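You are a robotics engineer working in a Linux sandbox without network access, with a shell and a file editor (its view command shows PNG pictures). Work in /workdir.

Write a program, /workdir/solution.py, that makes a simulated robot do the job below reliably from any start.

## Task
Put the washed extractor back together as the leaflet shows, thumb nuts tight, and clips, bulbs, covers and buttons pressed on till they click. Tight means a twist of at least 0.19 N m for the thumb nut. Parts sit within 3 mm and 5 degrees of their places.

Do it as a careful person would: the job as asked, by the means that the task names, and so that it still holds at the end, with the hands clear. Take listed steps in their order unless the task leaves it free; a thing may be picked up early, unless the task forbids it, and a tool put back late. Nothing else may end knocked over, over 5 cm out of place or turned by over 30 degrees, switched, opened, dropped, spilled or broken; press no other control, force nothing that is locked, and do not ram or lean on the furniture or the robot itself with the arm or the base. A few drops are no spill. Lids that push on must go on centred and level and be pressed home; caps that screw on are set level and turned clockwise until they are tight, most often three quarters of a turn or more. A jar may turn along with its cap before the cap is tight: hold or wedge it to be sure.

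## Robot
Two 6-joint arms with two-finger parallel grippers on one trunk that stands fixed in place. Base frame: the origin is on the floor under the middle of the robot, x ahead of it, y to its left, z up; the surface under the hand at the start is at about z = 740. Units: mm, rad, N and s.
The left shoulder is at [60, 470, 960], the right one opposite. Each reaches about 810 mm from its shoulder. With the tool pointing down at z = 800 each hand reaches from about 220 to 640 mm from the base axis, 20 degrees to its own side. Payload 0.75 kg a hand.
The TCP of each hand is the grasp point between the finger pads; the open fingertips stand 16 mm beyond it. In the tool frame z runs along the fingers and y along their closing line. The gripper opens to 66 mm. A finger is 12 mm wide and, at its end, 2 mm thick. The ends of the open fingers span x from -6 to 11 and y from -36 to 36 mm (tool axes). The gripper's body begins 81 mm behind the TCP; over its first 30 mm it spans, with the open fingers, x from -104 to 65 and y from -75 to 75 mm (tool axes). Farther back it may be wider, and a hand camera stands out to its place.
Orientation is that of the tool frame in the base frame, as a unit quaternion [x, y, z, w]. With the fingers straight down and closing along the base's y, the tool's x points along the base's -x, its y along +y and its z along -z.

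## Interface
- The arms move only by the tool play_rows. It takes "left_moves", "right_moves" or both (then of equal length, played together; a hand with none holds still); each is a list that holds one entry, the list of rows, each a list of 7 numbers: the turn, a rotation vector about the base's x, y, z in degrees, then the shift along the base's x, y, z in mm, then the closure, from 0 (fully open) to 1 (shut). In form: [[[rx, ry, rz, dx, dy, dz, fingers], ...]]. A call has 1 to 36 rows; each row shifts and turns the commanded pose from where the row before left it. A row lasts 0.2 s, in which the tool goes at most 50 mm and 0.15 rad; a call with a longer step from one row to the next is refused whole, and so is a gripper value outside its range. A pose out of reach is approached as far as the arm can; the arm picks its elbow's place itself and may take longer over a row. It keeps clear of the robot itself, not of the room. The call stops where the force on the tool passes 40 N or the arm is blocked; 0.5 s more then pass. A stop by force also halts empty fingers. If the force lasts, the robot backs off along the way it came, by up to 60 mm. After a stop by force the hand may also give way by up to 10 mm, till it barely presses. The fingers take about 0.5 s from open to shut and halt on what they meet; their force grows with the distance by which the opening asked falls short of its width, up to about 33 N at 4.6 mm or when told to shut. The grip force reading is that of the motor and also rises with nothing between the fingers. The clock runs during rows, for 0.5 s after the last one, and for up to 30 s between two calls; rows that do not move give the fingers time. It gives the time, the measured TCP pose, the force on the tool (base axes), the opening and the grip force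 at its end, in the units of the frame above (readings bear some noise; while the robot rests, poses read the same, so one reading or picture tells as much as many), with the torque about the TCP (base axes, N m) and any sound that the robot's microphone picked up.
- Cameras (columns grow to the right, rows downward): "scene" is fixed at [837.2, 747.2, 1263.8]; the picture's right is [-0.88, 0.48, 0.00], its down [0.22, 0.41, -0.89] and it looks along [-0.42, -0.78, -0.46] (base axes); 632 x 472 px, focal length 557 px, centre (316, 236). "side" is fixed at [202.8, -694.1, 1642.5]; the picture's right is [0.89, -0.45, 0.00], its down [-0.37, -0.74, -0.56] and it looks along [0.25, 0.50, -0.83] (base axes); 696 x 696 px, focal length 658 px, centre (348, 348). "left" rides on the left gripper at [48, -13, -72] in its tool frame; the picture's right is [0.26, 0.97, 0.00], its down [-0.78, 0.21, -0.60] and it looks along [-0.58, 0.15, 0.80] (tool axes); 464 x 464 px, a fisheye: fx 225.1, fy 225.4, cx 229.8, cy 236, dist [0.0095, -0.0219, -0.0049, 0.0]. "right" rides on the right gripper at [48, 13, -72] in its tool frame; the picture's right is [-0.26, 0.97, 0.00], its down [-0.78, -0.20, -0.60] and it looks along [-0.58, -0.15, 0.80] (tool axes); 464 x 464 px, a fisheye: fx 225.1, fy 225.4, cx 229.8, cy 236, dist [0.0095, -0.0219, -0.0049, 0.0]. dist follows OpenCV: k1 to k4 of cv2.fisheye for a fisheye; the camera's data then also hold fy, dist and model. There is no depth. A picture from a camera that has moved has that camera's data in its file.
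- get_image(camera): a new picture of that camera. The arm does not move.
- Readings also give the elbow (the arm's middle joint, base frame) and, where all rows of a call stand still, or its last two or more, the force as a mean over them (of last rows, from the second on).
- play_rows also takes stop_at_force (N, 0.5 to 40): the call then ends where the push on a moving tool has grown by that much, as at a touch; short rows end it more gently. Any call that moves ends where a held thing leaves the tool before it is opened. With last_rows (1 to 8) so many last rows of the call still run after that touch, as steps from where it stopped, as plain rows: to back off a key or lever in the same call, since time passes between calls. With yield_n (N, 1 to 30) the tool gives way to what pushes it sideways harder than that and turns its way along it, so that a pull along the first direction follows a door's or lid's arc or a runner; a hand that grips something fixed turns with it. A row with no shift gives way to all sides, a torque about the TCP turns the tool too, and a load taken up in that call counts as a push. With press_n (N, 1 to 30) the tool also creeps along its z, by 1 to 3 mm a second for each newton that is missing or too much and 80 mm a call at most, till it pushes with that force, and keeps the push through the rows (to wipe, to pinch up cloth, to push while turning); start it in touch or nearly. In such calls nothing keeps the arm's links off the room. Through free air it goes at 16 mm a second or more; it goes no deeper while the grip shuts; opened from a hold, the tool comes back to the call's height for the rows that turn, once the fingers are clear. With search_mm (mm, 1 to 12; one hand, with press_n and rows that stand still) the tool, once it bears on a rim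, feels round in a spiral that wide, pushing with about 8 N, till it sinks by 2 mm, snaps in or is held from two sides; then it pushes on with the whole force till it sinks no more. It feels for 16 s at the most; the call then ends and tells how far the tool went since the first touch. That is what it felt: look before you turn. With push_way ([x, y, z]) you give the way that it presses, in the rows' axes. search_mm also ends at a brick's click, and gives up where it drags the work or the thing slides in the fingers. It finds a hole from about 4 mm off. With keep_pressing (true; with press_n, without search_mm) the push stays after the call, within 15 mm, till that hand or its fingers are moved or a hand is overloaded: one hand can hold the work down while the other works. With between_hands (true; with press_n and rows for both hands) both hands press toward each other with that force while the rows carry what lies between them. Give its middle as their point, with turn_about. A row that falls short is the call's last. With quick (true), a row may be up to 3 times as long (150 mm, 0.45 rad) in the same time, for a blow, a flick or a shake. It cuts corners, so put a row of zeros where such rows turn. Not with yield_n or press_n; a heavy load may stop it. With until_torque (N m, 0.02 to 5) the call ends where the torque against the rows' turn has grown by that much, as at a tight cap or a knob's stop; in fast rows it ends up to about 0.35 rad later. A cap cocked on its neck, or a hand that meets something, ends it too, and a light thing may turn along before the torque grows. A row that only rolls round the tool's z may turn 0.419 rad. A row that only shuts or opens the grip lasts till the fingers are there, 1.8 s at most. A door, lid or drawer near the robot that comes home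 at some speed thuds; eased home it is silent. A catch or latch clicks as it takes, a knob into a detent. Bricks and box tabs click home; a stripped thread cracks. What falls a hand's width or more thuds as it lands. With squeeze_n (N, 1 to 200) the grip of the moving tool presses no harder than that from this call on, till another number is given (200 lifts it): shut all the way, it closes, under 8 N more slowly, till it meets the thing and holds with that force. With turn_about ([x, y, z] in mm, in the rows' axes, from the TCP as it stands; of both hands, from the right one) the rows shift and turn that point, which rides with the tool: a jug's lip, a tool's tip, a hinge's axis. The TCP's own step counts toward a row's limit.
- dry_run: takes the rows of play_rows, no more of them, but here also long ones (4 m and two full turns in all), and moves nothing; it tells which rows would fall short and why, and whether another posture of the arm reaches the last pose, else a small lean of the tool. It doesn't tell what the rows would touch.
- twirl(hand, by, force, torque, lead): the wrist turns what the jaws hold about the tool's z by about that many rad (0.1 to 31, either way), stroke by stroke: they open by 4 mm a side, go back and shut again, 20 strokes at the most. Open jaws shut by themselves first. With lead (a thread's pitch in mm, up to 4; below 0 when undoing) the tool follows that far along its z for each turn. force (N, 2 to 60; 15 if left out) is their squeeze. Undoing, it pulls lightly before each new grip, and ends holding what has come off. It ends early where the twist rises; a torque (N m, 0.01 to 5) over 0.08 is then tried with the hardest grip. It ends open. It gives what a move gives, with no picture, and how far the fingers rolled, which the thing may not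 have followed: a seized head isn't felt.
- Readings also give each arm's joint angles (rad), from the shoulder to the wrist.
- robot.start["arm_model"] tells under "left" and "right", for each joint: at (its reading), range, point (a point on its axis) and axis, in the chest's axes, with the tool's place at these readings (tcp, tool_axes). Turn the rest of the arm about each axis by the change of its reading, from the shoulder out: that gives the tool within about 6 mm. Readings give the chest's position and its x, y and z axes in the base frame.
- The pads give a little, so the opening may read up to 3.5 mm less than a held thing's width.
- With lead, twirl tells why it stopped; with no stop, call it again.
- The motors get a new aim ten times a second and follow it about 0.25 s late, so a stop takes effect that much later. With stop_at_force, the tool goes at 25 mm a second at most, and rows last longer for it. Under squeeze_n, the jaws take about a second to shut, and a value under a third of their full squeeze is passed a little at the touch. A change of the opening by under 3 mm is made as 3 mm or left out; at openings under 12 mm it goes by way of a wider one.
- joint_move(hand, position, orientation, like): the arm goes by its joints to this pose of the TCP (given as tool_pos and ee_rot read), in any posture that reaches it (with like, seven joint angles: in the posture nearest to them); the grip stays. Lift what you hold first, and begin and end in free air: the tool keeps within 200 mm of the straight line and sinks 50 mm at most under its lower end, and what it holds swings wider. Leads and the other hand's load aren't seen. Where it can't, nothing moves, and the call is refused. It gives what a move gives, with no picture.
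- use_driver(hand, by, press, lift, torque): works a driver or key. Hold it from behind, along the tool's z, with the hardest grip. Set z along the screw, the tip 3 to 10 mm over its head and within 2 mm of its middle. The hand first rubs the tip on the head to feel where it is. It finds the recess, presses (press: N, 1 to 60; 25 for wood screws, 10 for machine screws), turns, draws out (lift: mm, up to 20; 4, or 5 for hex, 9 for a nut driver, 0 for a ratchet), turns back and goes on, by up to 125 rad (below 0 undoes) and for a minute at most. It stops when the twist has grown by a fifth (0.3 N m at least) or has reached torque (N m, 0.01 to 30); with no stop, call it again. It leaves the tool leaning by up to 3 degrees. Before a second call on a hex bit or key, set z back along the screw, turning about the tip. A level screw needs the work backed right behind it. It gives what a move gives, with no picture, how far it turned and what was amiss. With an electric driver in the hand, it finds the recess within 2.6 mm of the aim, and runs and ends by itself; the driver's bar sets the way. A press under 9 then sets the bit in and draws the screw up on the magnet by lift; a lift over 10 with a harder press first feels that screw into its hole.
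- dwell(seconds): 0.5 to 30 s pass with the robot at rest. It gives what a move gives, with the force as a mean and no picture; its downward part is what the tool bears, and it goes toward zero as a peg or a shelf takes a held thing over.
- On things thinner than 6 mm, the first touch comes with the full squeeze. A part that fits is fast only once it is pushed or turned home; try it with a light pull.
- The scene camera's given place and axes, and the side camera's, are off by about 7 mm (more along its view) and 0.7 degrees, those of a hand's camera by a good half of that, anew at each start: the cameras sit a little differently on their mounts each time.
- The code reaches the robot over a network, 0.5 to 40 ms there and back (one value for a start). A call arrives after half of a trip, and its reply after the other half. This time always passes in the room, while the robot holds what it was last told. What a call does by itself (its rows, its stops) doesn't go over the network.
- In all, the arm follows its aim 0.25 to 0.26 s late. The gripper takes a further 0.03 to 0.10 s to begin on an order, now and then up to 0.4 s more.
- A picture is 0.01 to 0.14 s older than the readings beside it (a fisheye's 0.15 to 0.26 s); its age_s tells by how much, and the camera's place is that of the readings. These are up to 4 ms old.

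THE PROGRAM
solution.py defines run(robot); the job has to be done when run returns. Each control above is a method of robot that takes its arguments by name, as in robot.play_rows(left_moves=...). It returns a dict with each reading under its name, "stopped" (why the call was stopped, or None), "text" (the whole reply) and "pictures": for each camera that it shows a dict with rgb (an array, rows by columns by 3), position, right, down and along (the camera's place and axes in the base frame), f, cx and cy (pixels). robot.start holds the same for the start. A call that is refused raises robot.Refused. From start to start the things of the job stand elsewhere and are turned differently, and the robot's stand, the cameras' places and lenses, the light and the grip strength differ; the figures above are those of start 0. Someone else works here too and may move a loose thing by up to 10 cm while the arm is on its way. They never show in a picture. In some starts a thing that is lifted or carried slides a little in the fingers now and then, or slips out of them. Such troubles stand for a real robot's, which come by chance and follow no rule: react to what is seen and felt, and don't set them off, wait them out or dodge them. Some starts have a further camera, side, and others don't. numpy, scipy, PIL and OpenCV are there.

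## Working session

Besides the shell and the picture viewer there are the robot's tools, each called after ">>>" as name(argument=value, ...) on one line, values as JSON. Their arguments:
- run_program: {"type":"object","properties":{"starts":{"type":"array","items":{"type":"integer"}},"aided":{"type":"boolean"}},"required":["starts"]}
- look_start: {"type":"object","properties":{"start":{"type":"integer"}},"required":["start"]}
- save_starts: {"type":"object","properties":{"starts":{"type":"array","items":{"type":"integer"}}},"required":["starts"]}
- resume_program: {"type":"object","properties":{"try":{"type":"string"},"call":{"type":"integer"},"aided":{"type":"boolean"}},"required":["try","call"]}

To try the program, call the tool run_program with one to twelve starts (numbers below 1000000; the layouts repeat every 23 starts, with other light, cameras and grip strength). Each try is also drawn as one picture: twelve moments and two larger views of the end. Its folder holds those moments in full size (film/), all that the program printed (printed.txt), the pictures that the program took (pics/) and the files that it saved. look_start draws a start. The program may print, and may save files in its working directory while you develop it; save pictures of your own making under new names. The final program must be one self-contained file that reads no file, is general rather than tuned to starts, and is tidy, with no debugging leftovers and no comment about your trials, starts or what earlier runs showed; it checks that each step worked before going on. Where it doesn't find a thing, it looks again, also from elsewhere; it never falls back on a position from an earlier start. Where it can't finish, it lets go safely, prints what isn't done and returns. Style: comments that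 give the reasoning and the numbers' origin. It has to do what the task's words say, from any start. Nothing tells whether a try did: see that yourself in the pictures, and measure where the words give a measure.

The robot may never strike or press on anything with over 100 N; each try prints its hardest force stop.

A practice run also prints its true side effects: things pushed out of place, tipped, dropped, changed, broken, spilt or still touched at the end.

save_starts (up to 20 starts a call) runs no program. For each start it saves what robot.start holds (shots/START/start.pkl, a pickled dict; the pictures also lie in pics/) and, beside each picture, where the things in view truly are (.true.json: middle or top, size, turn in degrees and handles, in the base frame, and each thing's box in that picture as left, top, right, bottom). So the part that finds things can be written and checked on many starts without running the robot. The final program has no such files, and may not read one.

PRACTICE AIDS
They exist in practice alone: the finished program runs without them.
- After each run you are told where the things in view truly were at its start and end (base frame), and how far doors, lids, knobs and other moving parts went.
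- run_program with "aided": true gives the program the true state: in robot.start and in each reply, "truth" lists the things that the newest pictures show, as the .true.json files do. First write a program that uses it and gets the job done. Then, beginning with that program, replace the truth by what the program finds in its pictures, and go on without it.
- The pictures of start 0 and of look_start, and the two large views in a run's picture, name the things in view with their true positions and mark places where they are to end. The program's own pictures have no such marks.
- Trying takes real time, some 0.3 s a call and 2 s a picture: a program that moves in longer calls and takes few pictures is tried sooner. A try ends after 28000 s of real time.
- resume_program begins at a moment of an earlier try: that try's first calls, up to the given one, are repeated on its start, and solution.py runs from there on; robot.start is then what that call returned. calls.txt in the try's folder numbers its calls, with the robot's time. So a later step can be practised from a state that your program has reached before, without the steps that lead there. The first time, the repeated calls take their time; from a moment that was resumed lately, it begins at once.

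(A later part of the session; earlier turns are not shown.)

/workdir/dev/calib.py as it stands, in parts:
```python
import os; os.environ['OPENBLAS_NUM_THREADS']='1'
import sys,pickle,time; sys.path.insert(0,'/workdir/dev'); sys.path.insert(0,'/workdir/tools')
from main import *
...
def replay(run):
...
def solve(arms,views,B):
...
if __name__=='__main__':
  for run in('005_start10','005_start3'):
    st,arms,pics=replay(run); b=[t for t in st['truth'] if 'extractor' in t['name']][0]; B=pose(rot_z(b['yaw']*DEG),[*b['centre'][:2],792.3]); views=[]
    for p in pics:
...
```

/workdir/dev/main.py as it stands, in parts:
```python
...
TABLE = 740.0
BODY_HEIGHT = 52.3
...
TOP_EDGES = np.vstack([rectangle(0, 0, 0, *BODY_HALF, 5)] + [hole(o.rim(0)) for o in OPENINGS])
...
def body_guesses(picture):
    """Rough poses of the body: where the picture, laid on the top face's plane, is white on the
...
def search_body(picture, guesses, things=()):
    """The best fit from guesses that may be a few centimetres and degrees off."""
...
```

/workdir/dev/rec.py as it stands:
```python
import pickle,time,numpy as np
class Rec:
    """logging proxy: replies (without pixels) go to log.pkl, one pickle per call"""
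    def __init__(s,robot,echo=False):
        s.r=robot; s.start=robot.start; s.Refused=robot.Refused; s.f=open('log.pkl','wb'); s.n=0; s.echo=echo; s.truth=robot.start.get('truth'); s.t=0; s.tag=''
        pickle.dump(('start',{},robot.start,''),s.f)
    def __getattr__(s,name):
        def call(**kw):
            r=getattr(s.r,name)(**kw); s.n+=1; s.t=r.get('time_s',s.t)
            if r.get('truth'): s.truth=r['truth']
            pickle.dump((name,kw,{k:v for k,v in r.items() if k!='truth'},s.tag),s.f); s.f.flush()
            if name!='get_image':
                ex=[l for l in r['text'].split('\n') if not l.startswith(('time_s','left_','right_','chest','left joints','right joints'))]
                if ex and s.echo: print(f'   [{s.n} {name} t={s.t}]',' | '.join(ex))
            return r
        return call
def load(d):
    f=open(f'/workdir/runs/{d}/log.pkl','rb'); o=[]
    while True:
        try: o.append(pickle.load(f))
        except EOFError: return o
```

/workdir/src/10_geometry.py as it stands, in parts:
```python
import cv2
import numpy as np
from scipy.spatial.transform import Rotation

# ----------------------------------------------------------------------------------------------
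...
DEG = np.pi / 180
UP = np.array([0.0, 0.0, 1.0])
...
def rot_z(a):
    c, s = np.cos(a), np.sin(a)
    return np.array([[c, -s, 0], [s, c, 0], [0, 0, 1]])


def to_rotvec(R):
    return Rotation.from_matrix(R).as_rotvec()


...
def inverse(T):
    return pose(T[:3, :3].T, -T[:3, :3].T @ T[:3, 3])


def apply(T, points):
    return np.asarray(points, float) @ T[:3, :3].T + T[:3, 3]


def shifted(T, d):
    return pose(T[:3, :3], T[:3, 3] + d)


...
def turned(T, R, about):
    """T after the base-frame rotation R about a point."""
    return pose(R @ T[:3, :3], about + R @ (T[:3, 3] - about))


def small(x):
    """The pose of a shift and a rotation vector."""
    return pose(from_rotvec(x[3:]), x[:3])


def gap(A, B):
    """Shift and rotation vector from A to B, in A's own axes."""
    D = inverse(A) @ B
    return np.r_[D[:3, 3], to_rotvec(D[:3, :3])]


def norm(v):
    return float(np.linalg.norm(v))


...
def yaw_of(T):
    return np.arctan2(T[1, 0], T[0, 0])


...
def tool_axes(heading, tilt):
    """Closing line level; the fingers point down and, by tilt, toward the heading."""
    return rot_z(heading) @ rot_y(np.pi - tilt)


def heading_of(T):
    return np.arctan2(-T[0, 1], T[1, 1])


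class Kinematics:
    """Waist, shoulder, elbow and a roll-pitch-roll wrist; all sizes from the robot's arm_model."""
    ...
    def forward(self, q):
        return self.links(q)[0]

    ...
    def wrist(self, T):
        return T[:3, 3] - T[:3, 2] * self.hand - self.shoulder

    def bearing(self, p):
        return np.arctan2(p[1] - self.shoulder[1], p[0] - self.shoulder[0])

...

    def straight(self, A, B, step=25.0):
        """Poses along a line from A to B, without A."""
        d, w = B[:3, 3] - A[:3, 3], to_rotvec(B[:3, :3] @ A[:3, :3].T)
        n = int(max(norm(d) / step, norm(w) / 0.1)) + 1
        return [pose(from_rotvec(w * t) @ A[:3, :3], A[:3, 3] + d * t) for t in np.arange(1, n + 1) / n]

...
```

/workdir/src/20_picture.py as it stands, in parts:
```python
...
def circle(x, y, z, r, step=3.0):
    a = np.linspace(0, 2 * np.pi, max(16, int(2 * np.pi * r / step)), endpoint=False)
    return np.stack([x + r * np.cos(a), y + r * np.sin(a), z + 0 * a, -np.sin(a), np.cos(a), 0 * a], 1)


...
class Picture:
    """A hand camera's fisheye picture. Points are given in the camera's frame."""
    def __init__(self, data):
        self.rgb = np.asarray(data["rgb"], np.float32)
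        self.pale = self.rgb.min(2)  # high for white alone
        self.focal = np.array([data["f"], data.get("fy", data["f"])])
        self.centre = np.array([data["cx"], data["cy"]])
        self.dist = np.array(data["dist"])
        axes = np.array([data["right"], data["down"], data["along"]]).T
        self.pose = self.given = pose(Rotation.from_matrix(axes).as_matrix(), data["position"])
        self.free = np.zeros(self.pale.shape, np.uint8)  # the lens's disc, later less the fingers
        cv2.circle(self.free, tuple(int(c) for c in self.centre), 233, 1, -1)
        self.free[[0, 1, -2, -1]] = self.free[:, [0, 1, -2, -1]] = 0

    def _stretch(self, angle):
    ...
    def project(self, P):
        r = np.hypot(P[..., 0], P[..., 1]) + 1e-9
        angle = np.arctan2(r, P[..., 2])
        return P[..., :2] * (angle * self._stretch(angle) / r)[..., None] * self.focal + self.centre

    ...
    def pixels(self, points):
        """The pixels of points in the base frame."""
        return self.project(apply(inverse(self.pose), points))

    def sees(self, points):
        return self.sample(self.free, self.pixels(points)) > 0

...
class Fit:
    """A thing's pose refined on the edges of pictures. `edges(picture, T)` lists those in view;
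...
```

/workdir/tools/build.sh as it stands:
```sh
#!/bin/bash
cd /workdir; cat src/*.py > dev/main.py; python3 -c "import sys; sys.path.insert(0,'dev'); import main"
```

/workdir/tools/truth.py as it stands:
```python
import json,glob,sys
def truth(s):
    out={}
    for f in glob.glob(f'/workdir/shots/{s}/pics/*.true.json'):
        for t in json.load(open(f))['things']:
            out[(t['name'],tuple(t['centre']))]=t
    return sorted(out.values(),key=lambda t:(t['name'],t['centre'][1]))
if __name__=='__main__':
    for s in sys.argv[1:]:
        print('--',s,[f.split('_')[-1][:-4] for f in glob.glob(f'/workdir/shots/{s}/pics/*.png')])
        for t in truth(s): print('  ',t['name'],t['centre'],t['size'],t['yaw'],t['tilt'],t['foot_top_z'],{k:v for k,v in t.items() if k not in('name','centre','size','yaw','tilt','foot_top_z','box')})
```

```bash
cd /workdir; python3 - <<'E'
s=open('src/10_geometry.py').read()
s=s.replace("import numpy as np\nfrom scipy","import numpy as np\nfrom scipy.optimize import least_squares\nfrom scipy")
s=s.replace('''    def straight(self, A, B''','''    def spare(self, T):
        """How many mm nearer than its limit the wrist is; below 0 for a pose to keep out of. Near
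        a straight wrist the arm flips it, and the last joint needs room to turn."""
        q = self.solve(T)
        if q[4] < 14 * DEG or np.any(np.abs(q - self.limits.mean(1)) > np.ptp(self.limits) / 2 - 8 * DEG):
            return -1.0
        return self.upper + self.fore - 12 - norm(self.wrist(T))

    def straight(self, A, B''').replace("np.ptp(self.limits) / 2","np.ptp(self.limits, axis=1) / 2")
s=s.replace('''def heading_of(T):''','''def toward(heading):
    return np.array([np.cos(heading), np.sin(heading), 0.0])


def heading_of(T):''')
open('src/10_geometry.py','w').write(s)
E
cat > src/40_arm.py <<'E'
# ----------------------------------------------------------------------------------------------
# One arm: readings, pictures and motion
# ----------------------------------------------------------------------------------------------

FULL_OPENING = 66.0
# A finger in the tool frame, y counted outward from its pad: two convex pieces, and three edges
# of its outline with the background on their left. Measured in the hand cameras' pictures.
BLADE = np.array([(-0.8, 0, 16), (9, 0, 16), (9, 2, 16), (-0.8, 2, 16), (-21, 6, -40), (18, 23, -30), (18, 5, -30),
                  (-29, 10, -64), (14, 28, -52)])
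KNUCKLE = np.array([(x, y, z) for y in (6, 28) for x, z in ((20, -37), (25, -43), (27, -49), (15, -78), (-27, -75))])
FINGER_EDGES = np.vstack([line((-15.1, 4.0, -23.2), (-0.8, 0, 16), 2.5), line((-0.8, 0, 16), (9, 0, 16), 1),
                          line((9, 2, 16), (14.5, 14.3, -11.6), 2.5)])


def both_fingers(points, opening):
    one = points + [0, opening / 2, 0]
    return one, one * [1, -1, 1]


class Arm:
    def __init__(self, robot, name):
        self.robot, self.name, self.side = robot, name, 1 if name == "left" else -1
        start = robot.start
        self.kin = Kinematics(start["arm_model"][name], np.array(start["chest position"]).round())
        self.offsets = np.zeros(6)  # true joint angles less the read ones
        self.slack = np.zeros(6)  # where in its dead band each joint's command stands
        self.closure = 0.0
        self.read(start)
        self.given_mount = inverse(self.kin.forward(self.q)) @ Picture(start["pictures"][name]).given
        self.mount = self.given_mount.copy()  # the camera's true pose in the tool frame

    def read(self, reply):
        name = self.name
        self.q = self.kin.solve(pose(Rotation.from_quat(reply[name + "_ee_rot"]).as_matrix(), reply[name + "_tool_pos"]))
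        self.width = reply[name + "_width"]
        self.force = np.array(reply[name + "_wrist_force"])
        self.reply = reply

    @property
    def pose(self):
        return self.kin.forward(self.q + self.offsets)

    # ---- pictures

    def look(self):
        return self.develop(Picture(self.robot.get_image(camera=self.name)["pictures"][self.name]))

    def develop(self, picture, margin=2):
        """Give a picture its true pose and strike out the fingers, with a margin in pixels."""
        if not hasattr(picture, "q"):
            picture.q, picture.width = self.kin.solve(picture.given @ inverse(self.given_mount)), self.width
        picture.tool = self.kin.forward(picture.q + self.offsets)
        picture.pose = picture.tool @ self.mount
        covered = np.zeros_like(picture.disc)
        covered[415:] = 1  # the gripper's rail
        for piece in (*both_fingers(BLADE, picture.width), *both_fingers(KNUCKLE, picture.width)):
            P = apply(inverse(self.mount), piece)
            P = P[cv2.convexHull((P[:, :2] / np.maximum(P[:, 2:], 1)).astype(np.float32), returnPoints=False)[:, 0]]
            outline = np.linspace(P, np.roll(P, -1, 0), 6, endpoint=False, axis=1).reshape(-1, 3)
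            cv2.fillPoly(covered, [np.round(picture.project(outline)).astype(np.int32)], 1)
        picture.free = picture.disc & (1 - cv2.dilate(covered, np.ones((2 * margin + 1,) * 2, np.uint8)))
        return picture

    def fit_fingers(self, pictures):
        """Where the open fingers stand before the camera. In the mean of many pictures they alone
        stay sharp. The mount is off by some millimetres, but hardly turned."""
        mean = copy.copy(pictures[0])
        mean.pale, mean.pose = np.mean([p.pale for p in pictures], 0), self.given_mount
        one = FINGER_EDGES + [0, mean.width / 2, 0, 0, 0, 0]
        edges = np.vstack([one, one * [1, -1, 1, -1, 1, -1]])
        fits = [Fit([mean], pose(p=shift), lambda *_: edges, pose(), [5] * 3 + [0.3 * DEG] * 3, (14, 10, 7, 5, 3, 2, 2), True)
                for shift in np.vstack([np.zeros(3), 5 * np.eye(3), -5 * np.eye(3)])]
        return max(fits, key=lambda fit: fit.support)

    # ---- motion

    def play(self, rows, **options):
        self.read(self.robot.play_rows(**{self.name + "_moves": [rows]}, **options))
        return self.reply

    def still(self, count):
        return [[0, 0, 0, 0, 0, 0, self.closure]] * count

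    def dead_band(self):
        """Half the angle by which a joint's command can move before friction lets the joint
        follow, a little under what slow ramps show; the shoulder's grows with its load."""
        reach = norm(self.kin.wrist(self.pose)[:2])
        return np.array([0.25, np.interp(reach, (300, 450, 560), (0.4, 0.55, 0.85)), 0.25, 0.1, 0.1, 0.2]) * DEG

    def follow(self, path, rest=1, **options):
        """Take the tool through true poses. Each joint's command runs ahead of the joint by its
        dead band, so that the joint turns round when the path does."""
        band, q, slack, rows = self.dead_band(), self.q, self.slack, []
        command = self.kin.forward(q + slack)
        for T in path:
            goal = self.kin.solve(T) - self.offsets
            slack = np.clip(slack + 4 * (goal - q), -band, band)
            q, target = goal, self.kin.forward(goal + slack)
            shift, turn = target[:3, 3] - command[:3, 3], to_rotvec(target[:3, :3] @ command[:3, :3].T)
            n = int(max(norm(shift) / 49, norm(turn) / 0.148)) + 1
            rows += [[*(turn / DEG / n).tolist(), *(shift / n).tolist(), self.closure]] * n
            command = target
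        rows += self.still(rest)
        for first in range(0, len(rows), 36):
            if self.play(rows[first:first + 36], **options)["stopped"]:
                break
        self.slack = np.clip(slack + (q - self.q) * (len(path) < 4), -band, band)
        return self.reply

    def line(self, T, step=25.0, **options):
        return self.follow(self.kin.straight(self.pose, T, step), **options)

    def swing(self, T, **options):
        return self.follow(self.kin.swing(self.pose, T), **options)

    def settle(self, T, within=1.0, tries=4):
        """Correct by the readings until the TCP is within so many mm of its goal."""
        for _ in range(tries):
            off = gap(self.pose, T)
            if norm(off[:3]) < within and norm(off[3:]) < 1.2 * DEG:
                break
            self.line(T)

    def grip(self, opening, rest=3, **options):
        self.closure = float(np.clip(1 - opening / FULL_OPENING, 0, 1))
        return self.play(self.still(rest), **options)

    def within_reach(self, T, spare=15):
        """T, drawn toward the shoulder as far as needed."""
        while norm(self.kin.wrist(T)) > self.kin.upper + self.kin.fore - 12 - spare:
            T = shifted(T, -10 * toward(self.kin.bearing(T[:3, 3])))
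        return T

    def park(self):
        """High over the arm's own side, out of the other arm's way."""
        heading = self.side * 5 * DEG
        goal = pose(tool_axes(heading, 0), self.kin.shoulder + 330 * toward(heading) + 30 * UP)
        if norm(gap(self.pose, goal)[:3]) > 40:
            self.swing(goal)


def calibrate(arms, views, fingers, body):
    """Joint offsets, camera mounts and the body's pose that explain the views, each an arm, a
    picture and the body's pose in the camera. The spreads are what the readings are off by."""
    noise = np.array([0.6] * 3 + [0.15 * DEG] * 3)
    spread = np.array([1, 1, 1, 2.5, 2.5, 2.5]) * DEG
    units = np.array([1, 1, 1, DEG, DEG, DEG])

    def adopt(x):
        for arm, own in zip(arms, x[4:].reshape(2, 12)):
            arm.offsets = own[:6] * spread
            arm.mount = inverse(fingers[arm].pose @ small(own[6:] * units)) @ arm.given_mount
        return pose(rot_z(yaw_of(body) + x[3] * DEG), [*(body[:2, 3] + x[:2]), TABLE + BODY_HEIGHT + x[2]])

    def misfit(x):
        back = inverse(adopt(x))
        out = [gap(inverse(M), back @ arm.kin.forward(p.q + arm.offsets) @ arm.mount) / noise for arm, p, M in views]
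        for arm, own in zip(arms, x[4:].reshape(2, 12)):
            out += [own[:6], (own[6:] * units) @ np.linalg.cholesky(fingers[arm].information)]
        return np.concatenate(out + [x[:4] / [50, 50, 3, 10]])

    return adopt(least_squares(misfit, np.zeros(28), loss="soft_l1", f_scale=2).x)


E
python3 - <<'E'
s=open('/workdir/src/20_picture.py').read()
s=s.replace('''        self.free = np.zeros(self.pale.shape, np.uint8)  # the lens's disc, later less the fingers
        cv2.circle(self.free, tuple(int(c) for c in self.centre), 233, 1, -1)
        self.free[[0, 1, -2, -1]] = self.free[:, [0, 1, -2, -1]] = 0
''','''        self.free = self.disc = np.zeros(self.pale.shape, np.uint8)  # free: the lens's disc less the fingers
        cv2.circle(self.disc, tuple(int(c) for c in self.centre), 233, 1, -1)
        self.disc[[0, 1, -2, -1]] = self.disc[:, [0, 1, -2, -1]] = 0
''')
open('/workdir/src/20_picture.py','w').write(s)
s=open('/workdir/src/10_geometry.py').read()
open('/workdir/src/10_geometry.py','w').write("import copy\n\n"+s)
E
cat > src/60_survey.py <<'E'
# ----------------------------------------------------------------------------------------------
# The first look round
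# ----------------------------------------------------------------------------------------------

def locate_body(arms, robot):
    """A first pose of the body, good to a few centimetres."""
    pictures = [arm.develop(Picture(robot.start["pictures"][arm.name]), 20) for arm in arms]
    fits = [search_body(p, body_guesses(p)) for p in pictures]
    for arm in arms:
        arm.park()
    elsewhere = [(arm, y) for y in (60, 260) for arm in arms]
    while not any(fit.support > 0.6 and fit.count > 150 for fit in fits):
        if not elsewhere:
            return None
        arm, y = elsewhere.pop(0)
        arm.swing(pose(tool_axes(0, 15 * DEG), (400, arm.side * y, 1000)))
        picture = arm.develop(arm.look(), 20)
        fits = [search_body(picture, body_guesses(picture))]
        arm.park()
    best = max(fits, key=lambda fit: fit.support ** 3 * fit.count).pose
    return pose(rot_z(yaw_of(best)), [*best[:2, 3], TABLE + BODY_HEIGHT])


def survey_poses(arm, body):
    """Out along the near half of the arm's side, round the body with the wrist turned every way
    (which tells the joints' offsets apart), and back along the far half."""
    side, z = arm.side, TABLE + 180
    near = [pose(tool_axes(side * heading * DEG, 0), (400, side * y, z)) for y, heading in ((570, 0), (380, -15), (190, 15), (20, -20))]
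    aim, over = body[:3, 3] + [-10, side * 50, 0], []
    for turn, tilt, height in ((85, 12, 120), (40, 35, 110), (0, -8, 150), (-40, 35, 110), (-85, 12, 120)):
        heading = arm.kin.bearing(aim) + side * turn * DEG
        over.append(pose(tool_axes(heading, tilt * DEG), aim + height * (UP - 0.7 * np.tan(tilt * DEG) * toward(heading))))
    spots = [body[:3, 3] * [1, 1, 0] + [90, side * 70, z]] + [np.array([570, side * y, z]) for y in (230, 400, 560)]
    far = [pose(tool_axes(arm.kin.bearing(p), 28 * DEG), p) for p in spots]
    return [arm.within_reach(T) for T in near + over + far]


def survey(arms, body):
    """Pictures of the whole table; they also calibrate the arms. Gives them and the body's pose."""
    pictures, views, fingers = [], [], {}
    for arm in arms:
        own = []
        for T in survey_poses(arm, body):
            arm.swing(T)
            own.append(arm.look())
        arm.park()
        fingers[arm] = arm.fit_fingers(own)
        arm.mount = inverse(fingers[arm].pose) @ arm.given_mount
        for picture in own:
            if arm.develop(picture).sees(apply(body, TOP_EDGES[:, :3])).sum() > 200 and norm(picture.pose[:3, 3] - body[:3, 3]) < 380:
                fit = search_body(picture, [body])
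                if fit.support > 0.7 and fit.count > 150:
                    views.append((arm, picture, inverse(picture.pose) @ fit.pose))
        pictures += [(arm, picture) for picture in own]
    body = calibrate(arms, views, fingers, body)
    return [arm.develop(picture) for arm, picture in pictures], body, views, fingers


E
tools/build.sh; cat > /tmp/a.py <<'E'
import sys; sys.path.insert(0,'/workdir/dev')
from calib import *
from truth import truth
M=pickle.load(open('/tmp/mounts.pkl','rb')); i=0
for run in('005_start10','005_start3'):
    st,arms,pics=replay(run)
    for h,a in arms.items():
        f=a.fit_fingers([p for p in pics if p.arm is a and p.tag=='cal']); print(f.support,(inverse(f.pose)@a.given_mount)[:3,3],M[i][:3,3]); i+=1
for s in range(23):
    b=[t for t in truth(s) if 'extractor' in t['name']][0]; B=pose(rot_z(b['yaw']*DEG),[*b['centre'][:2],792.3])
    for a in arms.values():
        P=survey_poses(a,B); w=[T for A,C in zip(P,P[1:]) for T in a.kin.swing(A,C)]
        if min(a.kin.spare(T) for T in w)<0: print(s,a.name,[round(a.kin.spare(T)) for T in P],min(a.kin.solve(T)[4] for T in w)/DEG)
E
python3 /tmp/a.py
```

```text
1.0 [ 45.86 -12.29 -68.52] [ 45.84 -12.59 -68.09]
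1.0 [ 50.47   9.09 -76.61] [ 50.81   9.76 -75.74]
1.0 [ 48.27 -15.01 -74.76] [ 48.17 -15.   -74.5 ]
1.0 [ 56.21  12.37 -76.73] [ 56.54  11.85 -76.19]
```

```bash
cd /workdir; df -h . | tail -1; du -sh runs; cat > solution.py <<'E'
import os; os.environ['OPENBLAS_NUM_THREADS']='1'
import sys; sys.path.insert(0,'/workdir/dev')
from main import *
from rec import Rec
import pickle
np.set_printoptions(precision=1,suppress=True,linewidth=200)
def run(robot):
    cv2.setNumThreads(1)
    robot=Rec(robot,True); arms=[Arm(robot,h) for h in('left','right')]; T={}
    body=locate_body(arms,robot)
    pics,body,views,fingers=survey(arms,body)
    r=np.array([gap(inverse(M),inverse(body)@p.pose) for a,p,M in views])
    print(len(views),[sum(a is b for b,_,_ in views) for a in arms],body[:3,3],round(yaw_of(body)/DEG,1),np.sqrt((r**2).mean(0))/[1,1,1,DEG/10,DEG/10,DEG/10],[round(f.support,2) for f in fingers.values()],robot.t)
    pickle.dump((body,{a.name:(a.offsets,a.mount) for a in arms}),open('cal.pkl','wb'))
E
sed -i 's/if k!=.truth.},s.tag)/if k!="text" or name!="get_image"},s.tag)/' dev/rec.py; cat dev/rec.py | sed -n 8,14p
```

```text
/dev/vda        252G  2.0G   80G   3% /
372M	runs
        def call(**kw):
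            r=getattr(s.r,name)(**kw); s.n+=1; s.t=r.get('time_s',s.t)
            if r.get('truth'): s.truth=r['truth']
            pickle.dump((name,kw,{k:v for k,v in r.items() if k!="text" or name!="get_image"},s.tag),s.f); s.f.flush()
            if name!='get_image':
                ex=[l for l in r['text'].split('\n') if not l.startswith(('time_s','left_','right_','chest','left joints','right joints'))]
                if ex and s.echo: print(f'   [{s.n} {name} t={s.t}]',' | '.join(ex))
```

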